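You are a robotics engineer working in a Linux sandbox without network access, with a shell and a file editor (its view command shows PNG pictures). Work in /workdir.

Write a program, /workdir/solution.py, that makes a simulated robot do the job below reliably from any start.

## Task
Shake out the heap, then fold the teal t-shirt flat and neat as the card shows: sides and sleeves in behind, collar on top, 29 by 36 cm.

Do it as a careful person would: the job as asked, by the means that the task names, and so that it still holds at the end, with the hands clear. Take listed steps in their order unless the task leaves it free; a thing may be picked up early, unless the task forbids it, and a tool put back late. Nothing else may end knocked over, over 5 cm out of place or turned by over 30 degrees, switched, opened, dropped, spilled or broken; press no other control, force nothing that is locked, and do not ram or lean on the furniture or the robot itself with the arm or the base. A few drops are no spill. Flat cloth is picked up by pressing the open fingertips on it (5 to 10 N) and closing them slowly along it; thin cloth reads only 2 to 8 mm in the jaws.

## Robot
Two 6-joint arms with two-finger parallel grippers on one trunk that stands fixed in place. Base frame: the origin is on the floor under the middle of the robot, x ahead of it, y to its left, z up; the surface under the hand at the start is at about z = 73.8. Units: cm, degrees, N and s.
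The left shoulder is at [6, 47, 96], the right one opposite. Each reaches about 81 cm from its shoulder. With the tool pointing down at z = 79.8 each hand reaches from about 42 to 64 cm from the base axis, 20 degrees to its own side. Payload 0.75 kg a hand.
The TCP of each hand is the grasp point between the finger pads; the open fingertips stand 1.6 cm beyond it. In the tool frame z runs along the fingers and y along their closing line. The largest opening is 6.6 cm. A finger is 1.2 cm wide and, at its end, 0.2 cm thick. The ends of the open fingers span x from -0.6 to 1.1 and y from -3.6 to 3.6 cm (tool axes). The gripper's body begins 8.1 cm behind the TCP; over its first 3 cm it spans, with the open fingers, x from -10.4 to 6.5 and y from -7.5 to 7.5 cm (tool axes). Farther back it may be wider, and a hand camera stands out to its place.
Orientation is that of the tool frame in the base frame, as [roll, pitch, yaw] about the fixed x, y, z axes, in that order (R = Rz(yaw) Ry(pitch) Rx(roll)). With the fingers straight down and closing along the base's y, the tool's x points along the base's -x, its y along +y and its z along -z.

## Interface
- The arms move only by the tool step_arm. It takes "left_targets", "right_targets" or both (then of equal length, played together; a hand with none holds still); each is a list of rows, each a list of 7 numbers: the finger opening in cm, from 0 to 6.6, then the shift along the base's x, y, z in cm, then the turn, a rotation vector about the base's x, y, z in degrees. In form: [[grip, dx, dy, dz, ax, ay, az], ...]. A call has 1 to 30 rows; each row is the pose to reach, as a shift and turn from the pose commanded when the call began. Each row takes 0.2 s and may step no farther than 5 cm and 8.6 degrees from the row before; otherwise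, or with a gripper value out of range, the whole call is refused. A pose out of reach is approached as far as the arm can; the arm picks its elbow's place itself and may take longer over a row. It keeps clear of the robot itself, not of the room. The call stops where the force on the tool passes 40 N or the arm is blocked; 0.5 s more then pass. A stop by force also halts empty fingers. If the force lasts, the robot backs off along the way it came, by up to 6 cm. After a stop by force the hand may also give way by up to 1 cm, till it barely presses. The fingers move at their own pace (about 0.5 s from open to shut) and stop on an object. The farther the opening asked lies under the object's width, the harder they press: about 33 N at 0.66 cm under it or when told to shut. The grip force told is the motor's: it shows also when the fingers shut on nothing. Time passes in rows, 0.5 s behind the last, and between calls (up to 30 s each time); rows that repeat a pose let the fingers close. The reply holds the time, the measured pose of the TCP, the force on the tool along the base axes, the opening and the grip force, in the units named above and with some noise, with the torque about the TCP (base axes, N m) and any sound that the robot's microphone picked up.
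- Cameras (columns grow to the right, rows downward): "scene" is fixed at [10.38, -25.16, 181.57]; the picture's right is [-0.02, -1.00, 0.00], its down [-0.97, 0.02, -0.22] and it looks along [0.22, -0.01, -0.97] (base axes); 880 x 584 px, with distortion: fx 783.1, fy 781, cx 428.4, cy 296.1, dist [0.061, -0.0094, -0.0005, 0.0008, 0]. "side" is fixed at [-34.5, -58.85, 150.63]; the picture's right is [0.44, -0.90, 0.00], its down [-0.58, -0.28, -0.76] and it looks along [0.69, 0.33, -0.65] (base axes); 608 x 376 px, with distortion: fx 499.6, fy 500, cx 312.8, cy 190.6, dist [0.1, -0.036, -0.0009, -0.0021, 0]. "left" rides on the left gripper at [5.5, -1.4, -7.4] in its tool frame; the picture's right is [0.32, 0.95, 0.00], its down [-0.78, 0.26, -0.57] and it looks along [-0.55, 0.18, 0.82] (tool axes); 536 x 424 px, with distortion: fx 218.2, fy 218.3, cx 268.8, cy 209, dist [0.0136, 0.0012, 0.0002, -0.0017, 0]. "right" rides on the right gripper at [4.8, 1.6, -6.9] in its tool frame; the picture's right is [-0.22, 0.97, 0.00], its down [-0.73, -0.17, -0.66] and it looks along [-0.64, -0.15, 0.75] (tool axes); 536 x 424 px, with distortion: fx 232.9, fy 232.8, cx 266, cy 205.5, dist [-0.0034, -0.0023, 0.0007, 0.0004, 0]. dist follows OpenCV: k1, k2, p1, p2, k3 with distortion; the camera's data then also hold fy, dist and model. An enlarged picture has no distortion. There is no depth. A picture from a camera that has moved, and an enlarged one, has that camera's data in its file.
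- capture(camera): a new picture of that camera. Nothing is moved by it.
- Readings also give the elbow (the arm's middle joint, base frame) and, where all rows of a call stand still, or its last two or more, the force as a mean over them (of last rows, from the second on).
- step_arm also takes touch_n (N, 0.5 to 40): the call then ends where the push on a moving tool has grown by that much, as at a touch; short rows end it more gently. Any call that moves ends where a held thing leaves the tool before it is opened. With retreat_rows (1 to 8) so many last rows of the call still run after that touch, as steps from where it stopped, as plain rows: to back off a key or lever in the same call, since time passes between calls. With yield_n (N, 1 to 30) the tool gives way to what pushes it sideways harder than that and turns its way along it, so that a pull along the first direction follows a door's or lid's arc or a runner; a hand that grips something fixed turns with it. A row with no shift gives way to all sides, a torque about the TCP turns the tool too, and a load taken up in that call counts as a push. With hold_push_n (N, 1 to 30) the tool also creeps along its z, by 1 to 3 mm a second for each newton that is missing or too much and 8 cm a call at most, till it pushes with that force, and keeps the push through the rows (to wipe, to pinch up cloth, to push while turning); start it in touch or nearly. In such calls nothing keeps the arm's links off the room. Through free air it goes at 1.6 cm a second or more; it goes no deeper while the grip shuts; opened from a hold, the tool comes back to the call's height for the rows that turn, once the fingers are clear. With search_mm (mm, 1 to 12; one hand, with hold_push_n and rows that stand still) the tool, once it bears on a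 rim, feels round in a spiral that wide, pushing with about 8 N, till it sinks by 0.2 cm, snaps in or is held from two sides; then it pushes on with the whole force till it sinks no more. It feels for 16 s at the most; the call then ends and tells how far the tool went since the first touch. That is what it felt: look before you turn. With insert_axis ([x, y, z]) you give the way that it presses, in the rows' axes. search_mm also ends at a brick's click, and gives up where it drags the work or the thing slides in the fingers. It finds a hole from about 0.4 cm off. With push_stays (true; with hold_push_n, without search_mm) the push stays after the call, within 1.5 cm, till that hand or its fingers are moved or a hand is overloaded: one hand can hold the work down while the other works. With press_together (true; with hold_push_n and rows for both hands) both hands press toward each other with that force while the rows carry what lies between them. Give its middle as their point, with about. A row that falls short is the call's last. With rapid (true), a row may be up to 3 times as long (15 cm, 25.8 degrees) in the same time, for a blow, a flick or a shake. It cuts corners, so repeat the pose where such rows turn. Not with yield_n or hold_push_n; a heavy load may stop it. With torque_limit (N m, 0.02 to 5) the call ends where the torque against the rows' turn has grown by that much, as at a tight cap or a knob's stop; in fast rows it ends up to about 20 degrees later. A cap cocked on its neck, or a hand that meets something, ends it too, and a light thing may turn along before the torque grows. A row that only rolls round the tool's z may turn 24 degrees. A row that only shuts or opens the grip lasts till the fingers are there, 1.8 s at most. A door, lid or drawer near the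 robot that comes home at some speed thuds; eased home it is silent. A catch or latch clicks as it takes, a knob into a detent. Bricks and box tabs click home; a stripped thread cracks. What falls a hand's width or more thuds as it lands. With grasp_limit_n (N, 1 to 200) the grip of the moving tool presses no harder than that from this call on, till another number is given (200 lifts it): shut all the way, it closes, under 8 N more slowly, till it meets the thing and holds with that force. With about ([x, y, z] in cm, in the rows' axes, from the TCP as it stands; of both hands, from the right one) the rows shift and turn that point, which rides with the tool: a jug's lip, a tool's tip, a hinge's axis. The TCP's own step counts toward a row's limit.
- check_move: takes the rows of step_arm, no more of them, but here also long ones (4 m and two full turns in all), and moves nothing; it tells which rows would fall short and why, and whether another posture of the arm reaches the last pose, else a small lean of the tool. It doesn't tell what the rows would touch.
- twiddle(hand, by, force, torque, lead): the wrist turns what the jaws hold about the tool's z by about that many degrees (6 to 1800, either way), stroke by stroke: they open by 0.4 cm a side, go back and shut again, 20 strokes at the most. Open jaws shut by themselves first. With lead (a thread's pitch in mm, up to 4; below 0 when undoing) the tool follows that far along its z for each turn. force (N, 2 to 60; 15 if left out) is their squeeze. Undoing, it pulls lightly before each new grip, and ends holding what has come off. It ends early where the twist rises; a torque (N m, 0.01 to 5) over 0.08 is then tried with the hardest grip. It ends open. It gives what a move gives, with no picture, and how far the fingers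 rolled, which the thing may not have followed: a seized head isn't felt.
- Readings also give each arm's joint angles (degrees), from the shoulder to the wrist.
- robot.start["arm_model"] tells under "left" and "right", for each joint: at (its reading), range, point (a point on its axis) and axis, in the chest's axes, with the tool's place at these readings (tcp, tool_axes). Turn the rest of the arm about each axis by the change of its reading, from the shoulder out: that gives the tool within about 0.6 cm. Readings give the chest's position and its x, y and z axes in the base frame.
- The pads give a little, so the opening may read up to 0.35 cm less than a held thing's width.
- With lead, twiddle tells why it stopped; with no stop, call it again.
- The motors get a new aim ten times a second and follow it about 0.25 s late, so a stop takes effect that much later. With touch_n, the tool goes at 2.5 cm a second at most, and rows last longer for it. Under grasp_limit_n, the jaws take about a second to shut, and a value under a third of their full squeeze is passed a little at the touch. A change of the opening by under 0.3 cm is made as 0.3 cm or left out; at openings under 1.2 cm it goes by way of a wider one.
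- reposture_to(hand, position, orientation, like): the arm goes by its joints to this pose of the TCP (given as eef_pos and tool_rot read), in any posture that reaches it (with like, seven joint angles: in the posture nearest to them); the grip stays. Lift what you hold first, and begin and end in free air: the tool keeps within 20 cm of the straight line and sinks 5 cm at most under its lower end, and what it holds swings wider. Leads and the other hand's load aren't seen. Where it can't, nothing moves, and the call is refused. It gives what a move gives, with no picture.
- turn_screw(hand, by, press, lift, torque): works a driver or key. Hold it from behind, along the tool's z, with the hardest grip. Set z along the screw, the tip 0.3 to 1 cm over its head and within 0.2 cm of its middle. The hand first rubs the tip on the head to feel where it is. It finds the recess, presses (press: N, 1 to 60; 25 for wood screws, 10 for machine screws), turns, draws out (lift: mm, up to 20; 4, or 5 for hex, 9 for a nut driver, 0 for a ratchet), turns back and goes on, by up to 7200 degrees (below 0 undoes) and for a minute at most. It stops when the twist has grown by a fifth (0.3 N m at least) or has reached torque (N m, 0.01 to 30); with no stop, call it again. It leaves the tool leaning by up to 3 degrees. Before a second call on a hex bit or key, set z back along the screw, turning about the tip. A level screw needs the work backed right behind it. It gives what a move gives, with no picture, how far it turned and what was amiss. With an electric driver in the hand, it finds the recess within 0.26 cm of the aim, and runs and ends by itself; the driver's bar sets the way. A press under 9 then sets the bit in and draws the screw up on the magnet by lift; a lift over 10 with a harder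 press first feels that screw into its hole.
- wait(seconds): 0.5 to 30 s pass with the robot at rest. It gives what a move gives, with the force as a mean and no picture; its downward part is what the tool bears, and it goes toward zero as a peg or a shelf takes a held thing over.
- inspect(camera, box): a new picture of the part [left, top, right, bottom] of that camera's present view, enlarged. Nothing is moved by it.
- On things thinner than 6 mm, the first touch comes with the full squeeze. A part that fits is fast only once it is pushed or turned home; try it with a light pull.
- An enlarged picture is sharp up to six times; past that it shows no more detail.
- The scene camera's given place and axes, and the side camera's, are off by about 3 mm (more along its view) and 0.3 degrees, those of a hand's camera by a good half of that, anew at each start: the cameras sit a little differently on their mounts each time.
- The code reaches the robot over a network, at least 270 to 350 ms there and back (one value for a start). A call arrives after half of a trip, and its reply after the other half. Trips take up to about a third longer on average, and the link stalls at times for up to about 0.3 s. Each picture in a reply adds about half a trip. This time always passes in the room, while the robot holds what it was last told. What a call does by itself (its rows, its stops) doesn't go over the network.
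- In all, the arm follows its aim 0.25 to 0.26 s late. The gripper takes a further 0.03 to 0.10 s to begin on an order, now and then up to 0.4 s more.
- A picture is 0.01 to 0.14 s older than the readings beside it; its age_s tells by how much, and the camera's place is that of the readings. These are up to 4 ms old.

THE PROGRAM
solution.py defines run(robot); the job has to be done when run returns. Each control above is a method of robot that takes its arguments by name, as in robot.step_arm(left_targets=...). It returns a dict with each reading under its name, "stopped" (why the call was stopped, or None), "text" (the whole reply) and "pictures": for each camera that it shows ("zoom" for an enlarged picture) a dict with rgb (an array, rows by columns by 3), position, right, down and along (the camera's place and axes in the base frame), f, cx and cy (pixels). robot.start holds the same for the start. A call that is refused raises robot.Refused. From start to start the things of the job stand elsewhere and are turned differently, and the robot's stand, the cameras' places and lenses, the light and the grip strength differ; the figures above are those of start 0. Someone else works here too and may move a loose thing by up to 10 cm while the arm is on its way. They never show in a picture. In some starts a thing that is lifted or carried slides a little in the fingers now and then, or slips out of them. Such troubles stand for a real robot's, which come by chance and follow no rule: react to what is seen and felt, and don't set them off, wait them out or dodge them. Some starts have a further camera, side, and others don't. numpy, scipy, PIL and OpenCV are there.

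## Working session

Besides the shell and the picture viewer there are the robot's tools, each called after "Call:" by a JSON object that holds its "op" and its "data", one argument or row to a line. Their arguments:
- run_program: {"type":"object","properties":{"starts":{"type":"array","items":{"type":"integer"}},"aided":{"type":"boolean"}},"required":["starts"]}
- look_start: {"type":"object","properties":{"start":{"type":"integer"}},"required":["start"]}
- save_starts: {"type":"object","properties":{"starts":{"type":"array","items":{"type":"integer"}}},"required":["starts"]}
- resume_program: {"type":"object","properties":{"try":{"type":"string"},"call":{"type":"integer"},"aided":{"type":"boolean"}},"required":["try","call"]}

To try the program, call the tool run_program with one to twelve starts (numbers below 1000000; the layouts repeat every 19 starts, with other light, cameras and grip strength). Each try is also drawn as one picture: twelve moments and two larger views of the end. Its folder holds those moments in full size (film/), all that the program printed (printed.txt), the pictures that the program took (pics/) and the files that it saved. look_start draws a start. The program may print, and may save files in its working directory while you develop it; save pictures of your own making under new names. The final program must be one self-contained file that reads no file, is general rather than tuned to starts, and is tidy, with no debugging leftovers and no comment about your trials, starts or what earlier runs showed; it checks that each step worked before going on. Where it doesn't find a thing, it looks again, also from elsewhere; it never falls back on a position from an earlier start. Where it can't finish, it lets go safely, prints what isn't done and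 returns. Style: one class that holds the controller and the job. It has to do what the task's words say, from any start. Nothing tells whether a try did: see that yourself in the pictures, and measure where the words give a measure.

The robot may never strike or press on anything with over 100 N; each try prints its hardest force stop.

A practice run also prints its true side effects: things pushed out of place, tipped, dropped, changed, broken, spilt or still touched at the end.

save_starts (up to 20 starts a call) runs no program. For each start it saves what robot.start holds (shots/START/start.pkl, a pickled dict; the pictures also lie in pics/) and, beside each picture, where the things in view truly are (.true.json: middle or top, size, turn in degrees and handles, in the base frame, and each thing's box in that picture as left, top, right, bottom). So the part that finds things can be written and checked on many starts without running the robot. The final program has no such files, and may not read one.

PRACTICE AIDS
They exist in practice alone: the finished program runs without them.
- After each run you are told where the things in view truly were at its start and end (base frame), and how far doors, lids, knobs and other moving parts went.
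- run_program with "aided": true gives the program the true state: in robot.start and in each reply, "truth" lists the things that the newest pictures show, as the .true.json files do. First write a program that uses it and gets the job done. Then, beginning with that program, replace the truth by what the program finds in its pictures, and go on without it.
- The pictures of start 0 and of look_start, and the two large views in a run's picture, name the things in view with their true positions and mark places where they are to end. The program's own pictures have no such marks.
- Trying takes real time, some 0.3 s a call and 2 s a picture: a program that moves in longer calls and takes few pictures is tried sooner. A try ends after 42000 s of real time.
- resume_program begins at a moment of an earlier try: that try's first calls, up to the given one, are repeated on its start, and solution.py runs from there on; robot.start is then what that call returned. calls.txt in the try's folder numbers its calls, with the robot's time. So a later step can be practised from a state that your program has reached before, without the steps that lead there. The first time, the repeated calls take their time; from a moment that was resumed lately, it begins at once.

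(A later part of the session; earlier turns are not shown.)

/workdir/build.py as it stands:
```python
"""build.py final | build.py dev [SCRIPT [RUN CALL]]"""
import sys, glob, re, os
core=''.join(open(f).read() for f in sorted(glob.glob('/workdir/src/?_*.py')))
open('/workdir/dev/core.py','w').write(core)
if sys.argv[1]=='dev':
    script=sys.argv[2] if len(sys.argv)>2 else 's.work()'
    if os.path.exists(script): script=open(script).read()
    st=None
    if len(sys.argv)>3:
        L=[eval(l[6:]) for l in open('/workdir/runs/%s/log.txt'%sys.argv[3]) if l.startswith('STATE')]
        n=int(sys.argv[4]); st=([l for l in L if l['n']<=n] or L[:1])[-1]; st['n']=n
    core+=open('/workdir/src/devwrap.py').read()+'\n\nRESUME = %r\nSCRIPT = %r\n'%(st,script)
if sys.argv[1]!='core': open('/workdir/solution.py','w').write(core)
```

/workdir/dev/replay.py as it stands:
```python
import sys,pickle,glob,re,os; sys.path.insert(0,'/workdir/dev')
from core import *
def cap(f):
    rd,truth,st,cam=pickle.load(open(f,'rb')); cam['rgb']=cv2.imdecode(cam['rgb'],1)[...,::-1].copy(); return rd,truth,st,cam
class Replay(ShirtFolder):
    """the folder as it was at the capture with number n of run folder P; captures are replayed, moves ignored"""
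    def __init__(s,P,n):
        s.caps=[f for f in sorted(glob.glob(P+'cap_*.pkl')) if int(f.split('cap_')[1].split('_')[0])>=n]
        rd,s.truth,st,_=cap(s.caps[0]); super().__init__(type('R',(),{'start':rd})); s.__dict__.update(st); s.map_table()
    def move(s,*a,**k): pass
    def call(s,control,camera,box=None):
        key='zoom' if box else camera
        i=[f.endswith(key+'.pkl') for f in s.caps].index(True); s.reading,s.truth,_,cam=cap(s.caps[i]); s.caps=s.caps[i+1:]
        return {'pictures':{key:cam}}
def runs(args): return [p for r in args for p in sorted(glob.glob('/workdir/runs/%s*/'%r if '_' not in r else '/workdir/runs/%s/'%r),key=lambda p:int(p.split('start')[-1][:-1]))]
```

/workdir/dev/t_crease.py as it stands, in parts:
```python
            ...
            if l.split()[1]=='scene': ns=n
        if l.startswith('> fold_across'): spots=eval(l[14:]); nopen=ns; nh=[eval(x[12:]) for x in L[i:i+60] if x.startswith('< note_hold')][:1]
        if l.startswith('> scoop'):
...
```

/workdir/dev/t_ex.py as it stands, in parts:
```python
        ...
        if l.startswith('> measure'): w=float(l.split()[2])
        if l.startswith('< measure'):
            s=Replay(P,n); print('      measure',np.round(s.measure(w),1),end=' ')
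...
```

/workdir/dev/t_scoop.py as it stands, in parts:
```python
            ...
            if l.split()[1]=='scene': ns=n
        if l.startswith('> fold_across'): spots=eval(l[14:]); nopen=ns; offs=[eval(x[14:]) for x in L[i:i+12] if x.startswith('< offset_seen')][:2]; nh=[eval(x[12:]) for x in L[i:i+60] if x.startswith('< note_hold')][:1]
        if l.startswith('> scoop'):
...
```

View /workdir/view/a.png

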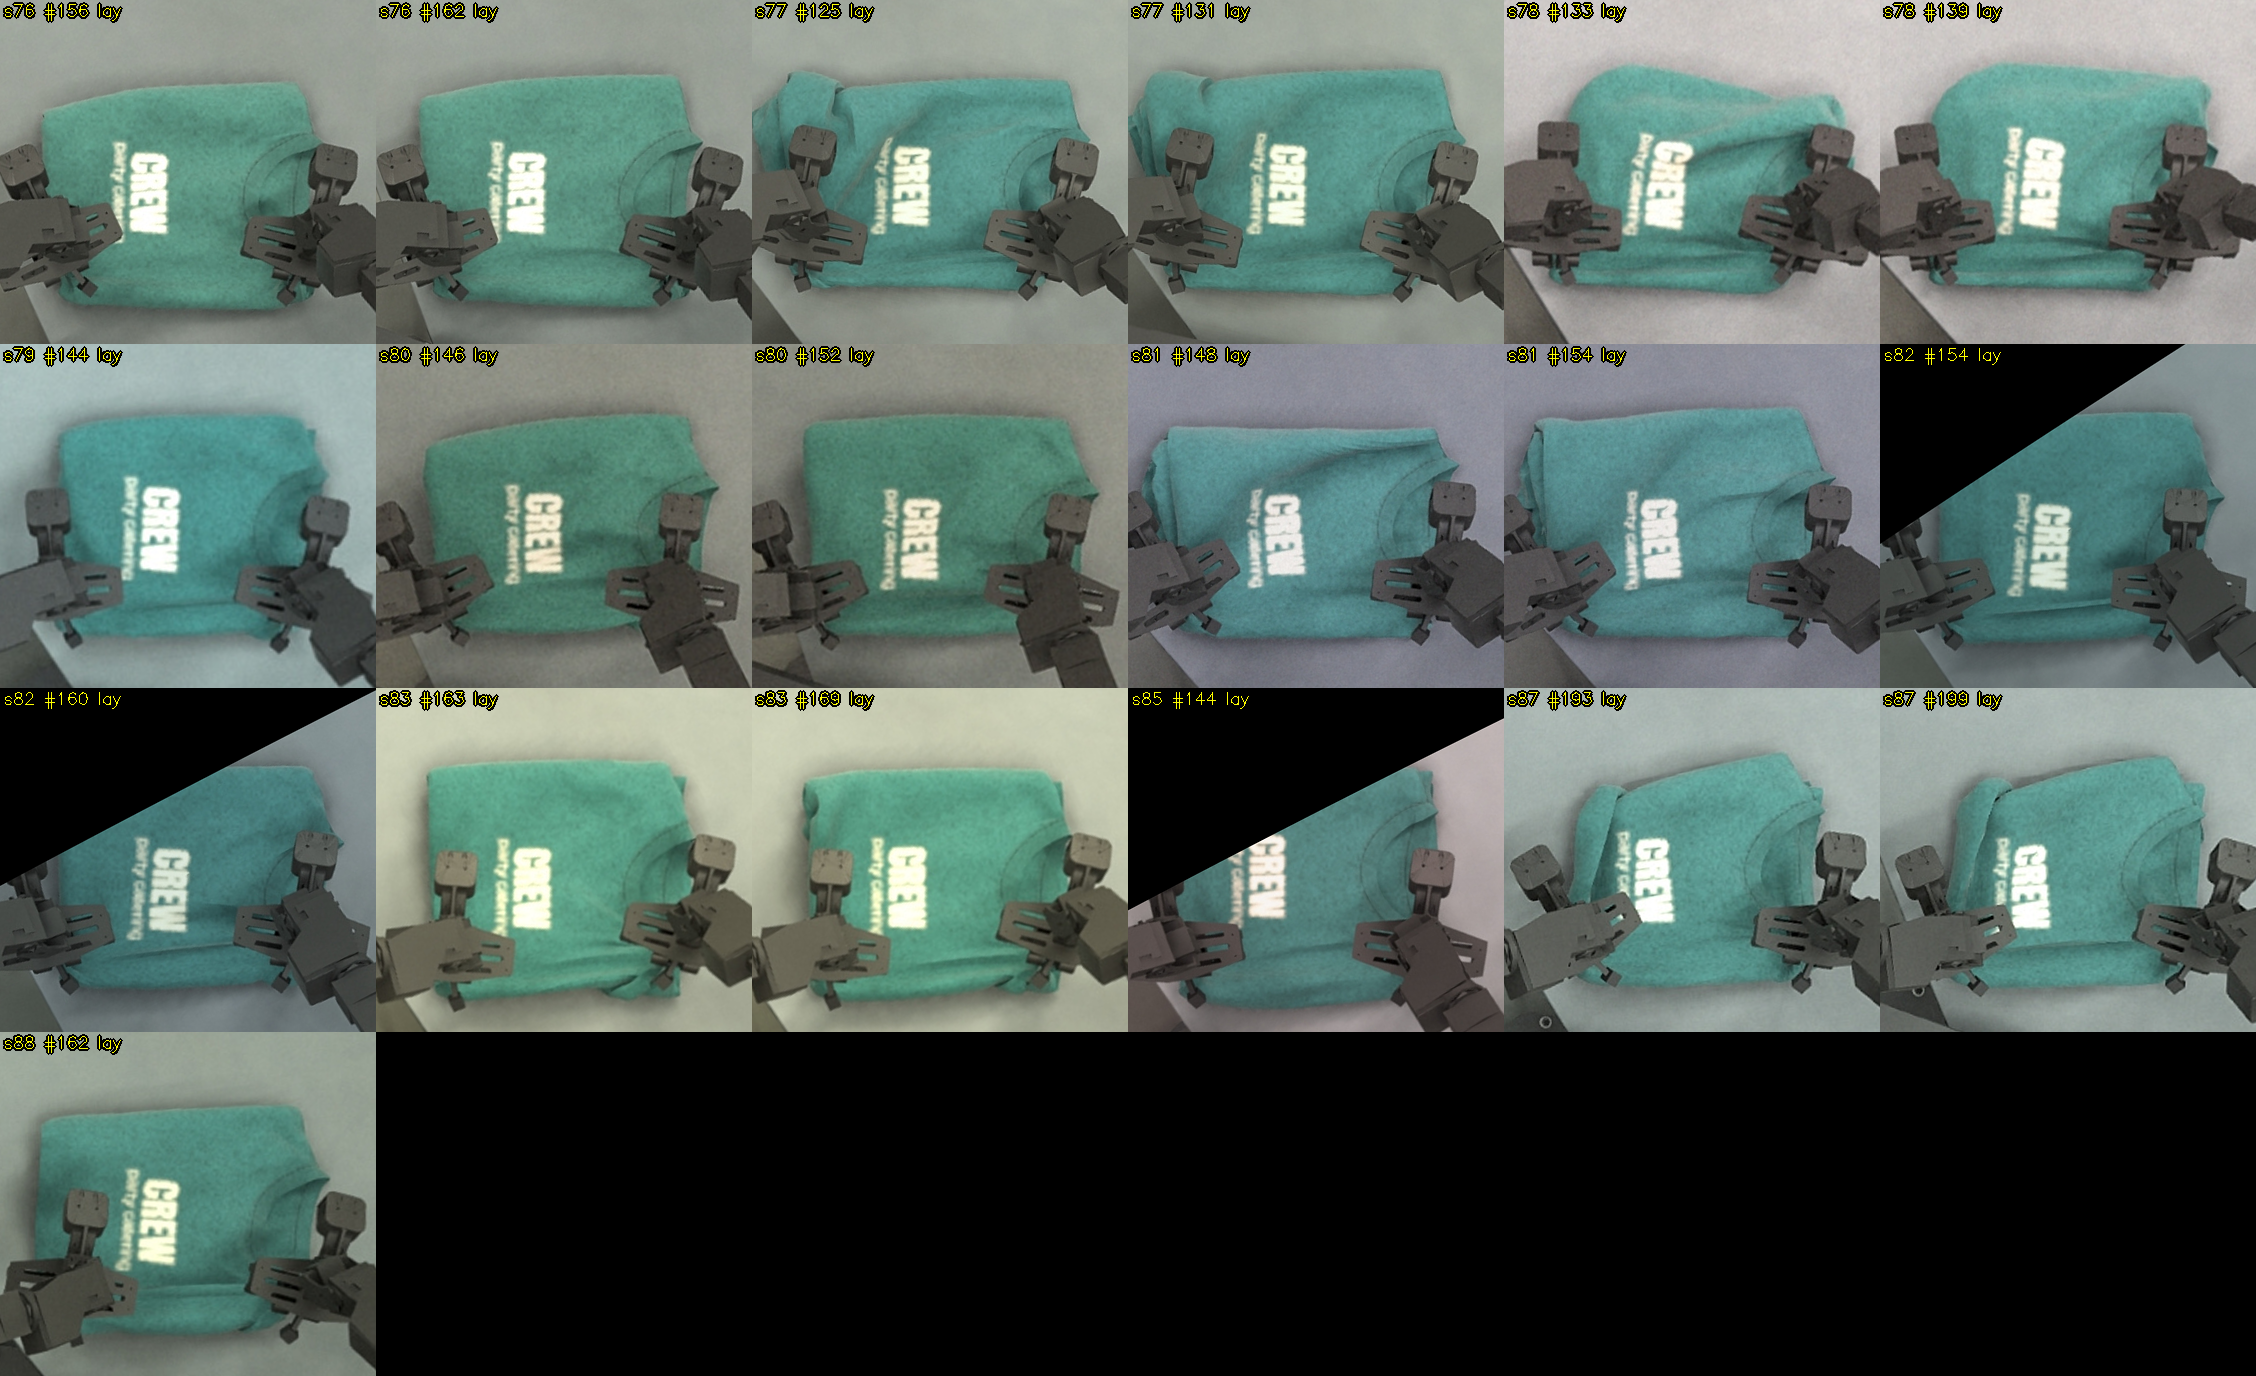

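```bash
cd /workdir; for r in runs/061_* runs/064_start84 runs/064_start86 runs/065_*; do echo "== ${r##*/}"; awk '/^> scoop/{f=1} f&&/^< reach_of|GRIP|X hang|^< excess|^< measure|^END|^< note_hold|^< offset_seen/{print "   " substr($0,1,150)}' $r/log.txt | tr -s ' ' | tr '\n' ';' | sed 's/< offset_seen/off/g; s/< note_hold/hold/; s/< excess_ahead/ex/g; s/< measure/M/' | cut -c1-520; echo; done
```

```text
== 061_start64
 off [1.2, 0.4]; off [0.8, 0.0]; GRIP 1.2 [[-0.7, -0.2, -0.4], [4.2, 1.3, -0.7]] [0.43, 0.46]; hold [[47.3, 7.77], -71.68, 26.28]; X hang 29.8 L -1.0 28.8 -1.8 | hems 3.1 -0.6 -38.7 , -2.8 -4.0 -4.5 | sleeve 5.4 11.6 -45.6; ex [0.92, 0.82]; M [[29.23, 30.38], [5.64, 6.12], [14.12, 14.45], [15.18, 15.3]]; END [] 3.5 414;

== 061_start65
 off [0.2, 0.4]; off [1.0, -0.4]; GRIP 1.2 [[-0.5, -0.7, -0.4], [3.8, 0.9, -0.7]] [0.26, 0.43]; hold [[50.5, 2.72], -76.77, 24.95]; X hang 28.5 L -0.4 27.0 -1.5 | hems 0.2 -6.9 -31.6 , -1.9 -4.0 -10.5 | sleeve 5.8 3.9 -44.4; ex [-2.26, 1.44]; ex [-1.18, 0.72]; M [[29.4, 29.7], [4.26, 4.64], [13.07, 13.25], [15.01, 15.13]]; END [] 3.6 302;

== 061_start66

== 061_start67

== 061_start68
 off [-0.4, 0.4]; off [-0.6, 0.4]; GRIP 1.2 [[-0.5, -0.7, -0.4], [3.9, 1.6, -0.7]] [0.38, 0.47]; hold [[48.81, 2.3], -69.18, 25.93]; X hang 29.4 L -0.1 27.8 -1.4 | hems -0.4 -7.3 -29.6 , -2.0 -1.5 -15.2 | sleeve 6.5 6.6 -44.4; ex [-0.84, 1.16]; ex [-0.86, 0.24]; M [[30.67, 30.95], [3.47, 4.33], [13.6, 13.87], [14.37, 14.43]]; END [] 3.6 507;

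== 061_start69
 off [0.0, -0.4]; off [-0.4, 0.0]; GRIP 1.2 [[-0.2, -0.1, -0.4], [5.7, 1.7, -0.7]] [0.3, 0.3]; hold [[48.08, 7.02], -74.71, 26.25]; X hang 29.7 L -0.7 28.6 -1.2 | hems 4.9 27.7 -49.8 , -3.0 26.8 -34.5 | sleeve 3.2 5.7 -46.1; ex [-1.28, -1.08]; ex [-0.6, 0.1]; M [[37.5, 38.02], [2.84, 4.53], [12.58, 12.81], [15.84, 15.9]]; END ['it is 42.6 cm long', 'a part stands up'] 5.2 454;

== 061_start70

== 061_start71
 off [1.0, 0.4]; off [0.8, 0.8]; GRIP 1.2 [[-0.9, -0.8, -0.4], [2.9, 1.0, -0.7]] [0.33, 0.43]; hold [[48.64, 3.06], -72.7, 25.33]; X hang 28.8 L -0.5 27.3 -1.7 | hems 0.1 -7.6 -33.8 , -0.5 -3.8 -9.2 | sleeve 5.7 4.3 -45.6; ex [-1.82, 0.48]; ex [-0.62, 0.28]; M [[29.98, 30.09], [3.32, 3.8], [13.81, 13.94], [15.16, 15.26]]; END ['its collar is crumpled'] 3.8 461;

== 061_start72
 off [-0.6, -0.2]; off [-1.2, 1.0]; GRIP 1.2 [[-0.9, -0.8, -0.4], [3.0, 0.9, -0.7]] [0.35, 0.5]; hold [[47.36, 4.08], -77.0, 25.43]; X hang 28.9 L -0.7 27.3 -1.0 | hems -3.2 6.6 -37.7 , -1.1 1.1 -9.5 | sleeve 4.3 3.9 -44.6; ex [-0.52, 0.18]; M [[34.72, 35.27], [3.04, 4.32], [13.06, 13.22], [15.87, 16.03]]; END ['it is 39.6 cm long', 'its collar is crumpled'] 3.7 400;

== 061_start73

== 061_start74
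 off [-0.2, -0.2]; off [0.8, -0.4]; GRIP 1.2 [[-1.0, -0.7, -0.4], [2.9, 1.2, -0.7]] [0.37, 0.48]; hold [[49.3, 3.02], -66.09, 24.35]; X hang 27.9 L -0.3 26.3 -1.0 | hems 1.2 -7.5 -28.9 , 0.9 -0.2 -13.4 | sleeve 2.1 4.3 -45.6; ex [-0.08, 0.12]; M [[30.75, 31.2], [3.02, 3.52], [16.14, 16.31], [14.41, 14.64]]; END [] 3.3 455;

== 061_start75
 off [0.6, 0.6]; off [0.4, 0.6]; GRIP 1.2 [[-0.7, -1.0, -0.4], [2.8, 1.3, -0.7]] [0.35, 0.39]; hold [[50.34, 0.28], -68.38, 25.51]; X hang 29.0 L -0.7 27.0 -1.7 | hems 1.4 -8.0 -29.4 , -3.7 -3.8 -14.3 | sleeve 5.1 6.4 -45.2; ex [-1.22, -0.22]; ex [-0.9, 0.3]; M [[29.79, 29.86], [4.16, 4.58], [15.26, 15.44], [13.74, 14.09]]; END [] 4.1 366;

== 064_start84
 off [1.4, 0.2]; off [1.4, -1.0]; GRIP 1.2 [[0.0, 0.0, -0.4], [6.5, 1.7, -0.7]] [0.37, 0.37]; hold [[54.22, 3.85], -73.36, 24.37]; X hang 27.9 L -0.1 27.1 -1.6 | hems -4.3 5.3 -31.9 , -1.7 5.3 -16.2 | sleeve 5.3 5.9 -45.9; ex [-2.36, -1.96]; ex [-0.48, 0.62]; M [[32.24, 32.57], [3.13, 4.55], [13.29, 13.48], [15.55, 15.66]]; END [] 4.1 287;

== 064_start86
 off [1.2, 0.4]; off [0.0, 0.6]; GRIP 1.2 [[-0.5, -0.7, -0.4], [3.7, 1.3, -0.7]] [0.34, 0.42]; hold [[49.16, 2.81], -72.83, 26.7]; X hang 30.2 L -0.0 28.6 -1.3 | hems 2.6 -4.4 -34.1 , -1.3 -3.3 -11.0 | sleeve 8.9 10.6 -46.3; ex [-1.02, -0.12]; M [[30.22, 30.44], [4.37, 4.52], [14.71, 14.81], [13.59, 13.72]]; END [] 3.1 275;

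== 065_start76
 off [1.6, 0.4]; off [1.0, 0.2]; GRIP 1.2 [[-0.7, -0.9, -0.4], [3.0, 0.9, -0.7]] [0.36, 0.45]; hold [[48.08, 1.11], -73.69, 25.28]; X hang 28.8 L -1.1 27.6 -1.5 | hems 1.1 -2.8 -37.1 , -0.5 -2.5 -7.0 | sleeve 6.3 6.6 -45.2; ex [-1.64, -0.44]; ex [-0.8, 0.6]; M [[31.19, 31.38], [2.83, 4.24], [13.84, 13.99], [15.41, 15.49]]; END [] 3.0 394;

== 065_start77
 off [-0.2, -0.4]; off [0.6, -0.8]; GRIP 1.2 [[-0.0, -0.0, -0.4], [6.1, 2.0, -0.7]] [0.34, 0.34]; hold [[48.47, 6.34], -70.92, 24.29]; X hang 27.8 L -0.2 27.0 -0.8 | hems -3.6 4.6 -31.1 , -0.8 5.5 -17.2 | sleeve 6.1 5.3 -44.5; ex [-1.96, -1.26]; ex [-0.8, 0.1]; M [[37.55, 39.4], [3.0, 4.78], [12.11, 12.66], [15.93, 16.14]]; END ['it is 44.2 cm long', 'a part sticks out by 1.8 cm', 'a part stands up'] 4.8 390;

== 065_start78
 off [-0.4, -0.4]; off [0.0, -0.2]; GRIP 1.2 [[-0.4, -0.3, -0.4], [4.7, 2.0, -0.7]] [0.28, 0.44]; hold [[48.65, 4.14], -66.71, 24.76]; X hang 28.3 L -0.3 27.2 -1.4 | hems -5.7 7.4 -31.2 , -0.6 2.1 -14.1 | sleeve 6.2 3.8 -45.7; ex [0.52, -2.78]; ex [0.6, -0.1]; M [[32.1, 32.44], [3.18, 4.3], [13.12, 13.3], [15.01, 15.16]]; END [] 4.8 380;

== 065_start79
 off [0.2, 0.2]; off [-0.6, 0.0]; GRIP 1.2 [[-0.9, -0.7, -0.4], [2.9, 1.1, -0.7]] [0.38, 0.42]; hold [[48.51, 3.54], -69.13, 25.51]; X hang 29.0 L -0.1 27.3 -1.3 | hems -1.0 -5.1 -33.3 , -2.8 -3.7 -10.6 | sleeve 4.1 6.5 -45.1; ex [-0.44, 0.06]; M [[31.09, 31.29], [2.22, 2.9], [13.98, 14.22], [14.36, 14.6]]; END [] 4.1 355;

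== 065_start80
 off [0.0, -0.2]; off [-1.0, 1.0]; GRIP 1.2 [[-0.4, -0.5, -0.4], [4.5, 1.7, -0.7]] [0.35, 0.46]; hold [[49.11, 2.25], -73.67, 25.18]; X hang 28.7 L -0.8 26.7 -1.3 | hems -5.9 5.3 -33.6 , -0.0 2.8 -13.6 | sleeve 5.2 8.2 -44.7; ex [-1.7, 0.3]; ex [0.44, 0.54]; M [[32.35, 32.67], [2.26, 3.81], [13.14, 13.26], [15.26, 15.4]]; END [] 3.8 371;

== 065_start81
 off [1.0, 0.2]; off [-0.4, 0.2]; GRIP 1.2 [[-0.6, -0.8, -0.4], [3.6, 1.1, -0.7]] [0.34, 0.31]; hold [[49.25, 3.2], -76.01, 26.51]; X hang 30.0 L -0.3 28.8 -1.2 | hems 8.9 28.9 -47.6 , -3.3 28.0 -32.8 | sleeve 6.0 7.9 -46.1; ex [-1.3, -1.6]; ex [0.3, 1.3]; M [[35.47, 36.82], [3.17, 4.33], [12.96, 13.17], [15.94, 16.12]]; END ['it is 41.2 cm long', 'a part stands up'] 5.6 436;

== 065_start82
 off [1.4, 0.0]; off [0.2, 1.0]; GRIP 1.2 [[-1.0, -0.7, -0.4], [3.0, 0.7, -0.7]] [0.38, 0.51]; hold [[50.34, 9.3], -80.14, 25.97]; X hang 29.5 L -0.2 27.5 -0.7 | hems -1.3 -3.0 -34.9 , -1.5 -3.5 -11.1 | sleeve 7.4 3.8 -42.7; ex [-0.0, 1.94]; ex [-0.0, 0.6]; M [[32.22, 32.79], [1.76, 3.12], [12.63, 12.9], [15.62, 15.78]]; END ['its collar is crumpled'] 4.2 380;

== 065_start83
 off [1.8, 0.6]; off [1.0, 0.4]; GRIP 1.2 [[-1.1, -0.5, -0.4], [3.0, 0.9, -0.7]] [0.44, 0.44]; hold [[48.15, 5.28], -72.09, 26.04]; X hang 29.5 L -0.7 27.7 -1.4 | hems 4.5 -4.5 -34.1 , -1.6 -2.8 -8.9 | sleeve 6.4 6.9 -43.9; ex [1.32, 1.52]; ex [0.56, 0.76]; M [[30.14, 30.28], [2.61, 3.07], [13.88, 14.05], [15.88, 15.98]]; END ['it is 33.2 cm long'] 3.6 470;

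== 065_start85
 off [0.8, 0.2]; off [0.4, 0.2]; GRIP 1.2 [[-0.9, -0.6, -0.4], [3.2, 1.0, -0.7]] [0.43, 0.4]; hold [[49.13, 5.4], -74.44, 25.16]; X hang 28.7 L -0.2 27.2 -1.2 | hems 1.4 -4.1 -35.5 , -1.4 -2.5 -8.9 | sleeve 6.8 7.7 -46.4; ex [0.0, 0.0]; M [[29.7, 29.89], [3.9, 3.97], [16.66, 16.86], [13.62, 13.95]]; END [] 3.7 367;

== 065_start87
 off [-0.6, -0.4]; off [-0.8, 0.6]; GRIP 1.2 [[-0.8, -0.9, -0.4], [2.9, 1.1, -0.7]] [0.34, 0.42]; hold [[48.65, 3.12], -74.26, 24.81]; X hang 28.3 L -0.6 26.5 -1.5 | hems 5.7 -5.8 -32.9 , 0.9 -2.8 -10.5 | sleeve 5.3 7.2 -45.6; ex [-2.44, 0.86]; ex [-1.36, 0.94]; M [[28.87, 29.39], [4.04, 4.49], [14.29, 14.39], [14.03, 14.46]]; END ['it is 33.4 cm long'] 4.9 522;

== 065_start88
 off [0.4, 0.0]; off [0.4, -0.4]; GRIP 1.2 [[-0.8, -0.3, -0.4], [4.0, 1.3, -0.7]] [0.44, 0.48]; hold [[48.36, 6.66], -71.08, 25.38]; X hang 28.9 L -0.5 27.0 -1.8 | hems -4.8 5.9 -34.8 , -3.1 2.2 -11.3 | sleeve 4.4 3.9 -44.9; ex [-0.6, 0.8]; M [[32.69, 33.08], [2.24, 4.23], [13.07, 13.31], [16.1, 16.16]]; END [] 3.7 441;
```

```bash
cd /workdir; cat dev/t_scoop.py; cat dev/t_crease.py
```

```text
from replay import *
ims=[]
for P in runs(sys.argv[1:]):
    L=open(P+'log.txt').read().split('\n'); 
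    for i,l in enumerate(L):
        if l[:1]=='#':
            n=int(l.split()[0][1:])
            if l.split()[1]=='scene': ns=n
        if l.startswith('> fold_across'): spots=eval(l[14:]); nopen=ns; offs=[eval(x[14:]) for x in L[i:i+12] if x.startswith('< offset_seen')][:2]; nh=[eval(x[12:]) for x in L[i:i+60] if x.startswith('< note_hold')][:1]
        if l.startswith('> scoop'):
            try:
                s=Replay(P,n+1); _,o,way,_=s.look_at_front(float(l.split()[2]))
            except Exception as e: continue
            m=o+HELD_LINE*along(way+90); ts,tc=(s.reach_of_cloth(m,way+t) for t in(180,0)); tr=s.reach_of_cloth(o-HELD_LINE*along(way+90),way)
            H=(np.array(s.truth['own_corners'])[:2,:2]-o)@frame(way).T; H=H[H[:,1].argsort()]; hem=-np.interp(HELD_LINE,H[:,1],H[:,0])
            rest=L[i:i+200]; g=[x for x in rest if 'GRIP' in x][:1]; x=[x for x in rest if 'X hang' in x][:1]
            dp=norm(eval(g[0][g[0].index('['):g[0].index(']]')+2])[1][:2])-3.1 if g else -9
            s2=Replay(P,nopen); s2.survey(); w0=spots['left'][1]+90; o2,w2=s2.find_print(w0)
            N=(np.array(s2.truth['neck'])[:2]-o2)@frame(w0).T
            print(P.split('/')[-2].replace('_start','_'),'held %.1f N %.1f | ts %.1f tc %.1f tr %.1f hem %.1f behind %.1f K %.1f deeper %.1f'%((nh[0][0]-o2)@along(w0),N[0],ts,tc,tr,hem,ts-hem,hem+2*tc,dp),x[0].split('|')[1] if x else '')
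            g=o2+np.moveaxis(np.mgrid[-22:30:.25,-32:32:.25],0,-1)@frame(w0); im=np.dstack([lookup(s2.colours[...,c],g) for c in(2,1,0)]).astype(np.uint8).copy()
            cv2.putText(im,P.split('/')[-2].replace('_start','_')+' %.1f %.1f'%(tc,tr),(2,12),0,.45,(0,255,255),1); ims.append(im)
while len(ims)%7: ims.append(ims[0]*0)
cv2.imwrite('/workdir/view/a.png',np.vstack([np.hstack(ims[i:i+7]) for i in range(0,len(ims),7)]))
from replay import *
R=[]
for P in runs(sys.argv[1:]):
    L=open(P+'log.txt').read().split('\n'); 
    for i,l in enumerate(L):
        if l[:1]=='#':
            n=int(l.split()[0][1:])
            if l.split()[1]=='scene': ns=n
        if l.startswith('> fold_across'): spots=eval(l[14:]); nopen=ns; nh=[eval(x[12:]) for x in L[i:i+60] if x.startswith('< note_hold')][:1]
        if l.startswith('> scoop'):
            try:
                s=Replay(P,n+1); _,o,way,_=s.look_at_front(float(l.split()[2]))
            except Exception as e: continue
            s2=Replay(P,nopen); s2.survey(); w0=spots['left'][1]+90; o2,w2=s2.find_print(w0)
            c,wh,sp=nh[0]
            for sd in(1,-1):
                tc=s.reach_of_cloth(o+sd*16*along(way+90),way); held=(c+sd*sp/2*along(wh+90)-o2)@along(w0); aim=(spots['left' if sd>0 else 'right'][0]-o2)@along(w0)
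                R.append([int(P.split('/')[-2][:3]),int(P.split('start')[-1][:-1]),sd,tc,held,aim,sd*(w2-w0)]+[s2.reach_of_cloth(o2+sd*a*along(w0+90),w0+180) for a in(0,14,17,20,22)])
R=np.array(R); np.save('crease.npy',R)
```

```bash
cd /workdir; python3 build.py core; cd dev; python3 t_scoop.py 057 058 059 060 061 064 065 2>&1 | cut -c1-170
```

```text
057_52 held 16.3 N -16.3 | ts 17.7 tc 17.1 tr 17.4 hem 12.3 behind 5.4 K 46.5 deeper 2.0  hems -5.5 6.4 -36.7 , -2.6 1.2 -10.9 
057_53 held 15.0 N -18.4 | ts 18.5 tc 15.5 tr 15.0 hem 16.8 behind 1.7 K 47.8 deeper 1.1  hems 1.2 -6.2 -32.0 , -2.3 -3.8 -13.9 
057_55 held 15.8 N -14.0 | ts 20.4 tc 14.3 tr 14.6 hem 18.8 behind 1.6 K 47.4 deeper 1.5  hems 4.8 -4.0 -34.9 , -1.7 -3.9 -9.4 
057_55 held 15.5 N -14.7 | ts 18.8 tc 14.5 tr 15.0 hem 17.1 behind 1.7 K 46.1 deeper -0.0  hems -5.0 4.6 -31.8 , -1.1 1.9 -13.4 
057_56 held 15.4 N -17.1 | ts 18.5 tc 15.1 tr 14.6 hem 16.4 behind 2.1 K 46.6 deeper 0.3  hems 2.7 -5.3 -31.8 , -2.1 -2.3 -13.3 
057_57 held 16.4 N -14.3 | ts 20.6 tc 14.0 tr 14.4 hem 18.0 behind 2.6 K 46.0 deeper 1.5  hems 2.6 -7.4 -28.3 , -0.8 -3.9 -10.8 
057_58 held 16.1 N -14.2 | ts 18.1 tc 15.9 tr 13.0 hem 15.8 behind 2.3 K 47.6 deeper 1.0  hems -4.2 -8.4 -26.0 , -3.2 0.8 -17.6 
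057_60 held 15.7 N -15.6 | ts 17.7 tc 16.0 tr 15.5 hem 16.3 behind 1.4 K 48.3 deeper 0.2  hems 0.2 -6.2 -32.0 , -2.4 -2.6 -13.2 
057_61 held 15.2 N -17.5 | ts 18.5 tc 15.6 tr 15.4 hem 17.0 behind 1.5 K 48.2 deeper 1.5  hems -4.5 3.7 -31.1 , -3.8 3.5 -13.7 
057_62 held 16.3 N -12.3 | ts 20.9 tc 14.4 tr 14.0 hem 16.6 behind 4.3 K 45.4 deeper 2.1  hems -8.4 5.7 -26.5 , -2.1 4.0 -16.8 
057_63 held 16.4 N -13.2 | ts 22.0 tc 12.1 tr 15.1 hem 12.2 behind 9.8 K 36.4 deeper 0.0  hems 4.0 -5.3 -29.7 , -2.5 -2.2 -16.0 
058_49 held 6.5 N 5.9 | ts 19.1 tc 14.0 tr 13.7 hem 16.2 behind 2.9 K 44.2 deeper -0.0  hems -4.1 3.8 -29.3 , -0.6 3.5 -15.4 
059_49 held 6.5 N 5.9 | ts 18.1 tc 15.7 tr 14.5 hem 14.8 behind 3.3 K 46.2 deeper 0.3 
060_49 held 15.8 N -15.9 | ts 18.5 tc 15.2 tr 14.6 hem 17.8 behind 0.7 K 48.2 deeper 0.4  hems 2.3 -4.6 -28.8 , -1.9 -2.1 -14.6 
061_64 held 16.4 N -13.9 | ts 21.4 tc 13.1 tr 15.2 hem 19.8 behind 1.6 K 46.0 deeper 1.3  hems 3.1 -0.6 -38.7 , -2.8 -4.0 -4.5 
061_65 held 16.9 N -14.6 | ts 18.8 tc 15.4 tr 14.4 hem 16.7 behind 2.1 K 47.5 deeper 0.8  hems 0.2 -6.9 -31.6 , -1.9 -4.0 -10.5 
061_68 held 16.3 N -16.2 | ts 19.1 tc 15.3 tr 14.2 hem 17.2 behind 1.9 K 47.8 deeper 1.1  hems -0.4 -7.3 -29.6 , -2.0 -1.5 -15.2 
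061_69 held 16.7 N -13.7 | ts 18.4 tc 17.4 tr 17.8 hem 12.3 behind 6.1 K 47.1 deeper 2.8  hems 4.9 27.7 -49.8 , -3.0 26.8 -34.5 
061_71 held 16.4 N -16.4 | ts 18.7 tc 14.6 tr 14.9 hem 17.6 behind 1.1 K 46.8 deeper -0.0  hems 0.1 -7.6 -33.8 , -0.5 -3.8 -9.2 
061_72 held 15.6 N -18.0 | ts 18.2 tc 15.3 tr 16.6 hem 16.3 behind 1.9 K 46.9 deeper 0.0  hems -3.2 6.6 -37.7 , -1.1 1.1 -9.5 
061_74 held 16.1 N -14.5 | ts 17.3 tc 16.1 tr 15.1 hem 15.1 behind 2.2 K 47.3 deeper 0.0  hems 1.2 -7.5 -28.9 , 0.9 -0.2 -13.4 
061_75 held 15.9 N -17.5 | ts 18.4 tc 14.9 tr 12.4 hem 17.0 behind 1.4 K 46.8 deeper -0.0  hems 1.4 -8.0 -29.4 , -3.7 -3.8 -14.3 
064_84 held 17.7 N -15.2 | ts 18.2 tc 17.1 tr 16.0 hem 12.3 behind 5.9 K 46.5 deeper 3.6  hems -4.3 5.3 -31.9 , -1.7 5.3 -16.2 
064_86 held 16.3 N -15.5 | ts 20.3 tc 14.4 tr 13.7 hem 17.8 behind 2.5 K 46.6 deeper 0.8  hems 2.6 -4.4 -34.1 , -1.3 -3.3 -11.0 
065_76 held 16.8 N -12.5 | ts 18.9 tc 14.5 tr 15.5 hem 17.2 behind 1.7 K 46.2 deeper 0.0  hems 1.1 -2.8 -37.1 , -0.5 -2.5 -7.0 
065_77 held 16.5 N -14.3 | ts 18.1 tc 17.0 tr 16.4 hem 13.8 behind 4.3 K 47.8 deeper 3.3  hems -3.6 4.6 -31.1 , -0.8 5.5 -17.2 
065_78 held 17.1 N -13.9 | ts 18.5 tc 16.1 tr 16.7 hem 15.6 behind 2.9 K 47.8 deeper 2.0  hems -5.7 7.4 -31.2 , -0.6 2.1 -14.1 
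065_79 held 16.1 N -12.0 | ts 18.0 tc 15.2 tr 14.9 hem 17.6 behind 0.4 K 48.0 deeper 0.0  hems -1.0 -5.1 -33.3 , -2.8 -3.7 -10.6 
065_80 held 16.4 N -17.2 | ts 17.5 tc 16.5 tr 15.9 hem 14.0 behind 3.5 K 47.0 deeper 1.7  hems -5.9 5.3 -33.6 , -0.0 2.8 -13.6 
065_81 held 15.9 N -18.6 | ts 17.9 tc 15.8 tr 14.9 hem 4.7 behind 13.2 K 36.3 deeper 0.7  hems 8.9 28.9 -47.6 , -3.3 28.0 -32.8 
065_82 held 16.0 N -12.6 | ts 18.4 tc 15.1 tr 16.1 hem 16.2 behind 2.2 K 46.4 deeper -0.0  hems -1.3 -3.0 -34.9 , -1.5 -3.5 -11.1 
065_83 held 17.7 N -12.9 | ts 19.2 tc 14.5 tr 15.6 hem 16.4 behind 2.8 K 45.4 deeper 0.0  hems 4.5 -4.5 -34.1 , -1.6 -2.8 -8.9 
065_85 held 17.4 N -14.6 | ts 19.7 tc 13.6 tr 14.6 hem 17.6 behind 2.1 K 44.8 deeper 0.3  hems 1.4 -4.1 -35.5 , -1.4 -2.5 -8.9 
065_87 held 15.1 N -18.9 | ts 18.2 tc 14.6 tr 13.9 hem 17.6 behind 0.6 K 46.8 deeper 0.0  hems 5.7 -5.8 -32.9 , 0.9 -2.8 -10.5 
065_88 held 17.3 N -13.0 | ts 18.1 tc 15.9 tr 15.7 hem 14.6 behind 3.5 K 46.4 deeper 1.1  hems -4.8 5.9 -34.8 , -3.1 2.2 -11.3 
```

```bash
cd /workdir; cat dev/cv.py; for r in 061_start69 065_start77 064_start84 065_start80 065_start76 065_start83; do echo $r $(awk '/^  LEFT/{f=1} f&&/^#[0-9]+ right/{print $1} /GRIP/{f=0}' runs/$r/log.txt); done; awk '/^> scoop/{f=1} f{print} /GRIP/{f=0}' runs/065_start77/log.txt | grep -v STATE | cut -c1-230
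```

```text
"""cv.py COLS WIDTH RUN:CALL...: captured pictures side by side"""
import sys,glob,pickle,cv2,numpy as np
ims=[]; C,w=int(sys.argv[1]),int(sys.argv[2])
for a in sys.argv[3:]:
    r,ns=a.split(':')
    for n in ns.split(','):
        f=glob.glob('/workdir/runs/%s/cap_%03d_*.pkl'%(r.replace('_','_start'),int(n)))[0]
        im=cv2.imdecode(pickle.load(open(f,'rb'))[3]['rgb'],1); im=cv2.resize(im,(w,int(w*.72)),interpolation=cv2.INTER_AREA)
        for c,t in(((0,0,0),3),((0,255,255),1)): cv2.putText(im,r+':'+n,(3,14),0,.5,c,t)
        ims.append(im)
while len(ims)%C: ims.append(ims[0]*0)
cv2.imwrite('/workdir/view/a.png',np.vstack([np.hstack(ims[i:i+C]) for i in range(0,len(ims),C)]))
061_start69 #133 #139
065_start77 #110 #116
064_start84 #90 #95
065_start80 #131 #137
065_start76 #143 #147
065_start83 #150 #154
> scoop 16.0
#101 scene 1/3802
#102 left 1/3803
#103 right 1/3804
   TRUTH [[42.7, -29.7, 75.3], [28.2, 14.3, 74.4], [33.8, 19.7, 76.4], [51.8, -32.3, 75.7]] neck [31.2, -9.9, 74.4] open 0.52 top 78.1
< find_print [[48.94, -4.31], 18.5]
> find_collar [48.94, -4.31] 18.5
< find_collar [[33.7, -9.41], np.True_]
#104 step_arm 5/3809 t=230.6 | l [59.4 11.3 79.8] e[-0.4 -0.3 0.0] F[0.4 -0.3 -0.1] w4.64 g0 | r [30.9 0.7 80.4] e[0.2 -0.3 0.1] F[0.3 0.2 0.9] w6.59 g0
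#105 left 1/3810
< offset_seen [-0.2, -0.4]
#106 right 1/3811
< offset_seen [0.6, -0.8]
#107 step_arm 9/3820 t=233.3 | l [59.0 11.2 76.4] e[-0.5 -0.0 -0.3] F[-1.6 1.0 1.4] w4.64 g0 | r [31.2 -0.2 77.4] e[-0.0 -0.4 0.1] F[-0.2 0.3 1.0] w6.59 g0
#108 step_arm 69/3889 t=236.3 | l [59.9 10.5 76.1] e[0.3 -0.7 -0.3] F[-2.6 0.7 5.9] w4.41 g1 | r [31.3 0.0 75.7] e[0.0 -0.2 -1.7] F[-3.2 -7.5 11.1] w6.59 g0
  LEFT
#109 left 11/3900
#110 right 14/3915
#111 step_arm 105/4019 t=240.9 | l [60.0 10.3 76.2] e[0.1 -0.2 0.2] F[1.8 -0.5 8.2] w0.73 g6 | r [37.0 2.4 75.8] e[-0.4 0.3 0.5] F[-1.5 -2.3 2.4] w0.48 g6
#112 step_arm 56/4075 t=242.9 | l [59.3 10.8 78.9] e[-0.7 0.5 -2.3] F[2.7 -2.0 -2.1] w0.34 g22 | r [36.8 1.6 78.5] e[-0.1 -0.7 -2.3] F[-1.2 -0.1 -2.1] w0.42 g4
#113 step_arm 35/4110 t=244.5 | r [36.9 1.7 78.7] e[-0.1 -0.7 -2.1] F[0.0 -0.7 -2.1] w0.36 g12
#114 step_arm 25/4135 t=245.6 | r [36.9 1.7 78.7] e[-0.1 -0.7 -2.1] F[-0.5 0.5 -1.2] w0.34 g22
#115 left 9/4144
#116 right 13/4157
  GRIP 1.2 [[-0.0, -0.0, -0.4], [6.1, 2.0, -0.7]] [0.34, 0.34]
```

```bash
cd /workdir; python3 dev/cv.py 4 500 061_69:133,139 065_77:110,116 064_84:90,95 065_80:131,137 065_76:143,147 065_83:150,154
```

```text
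(no output)
```

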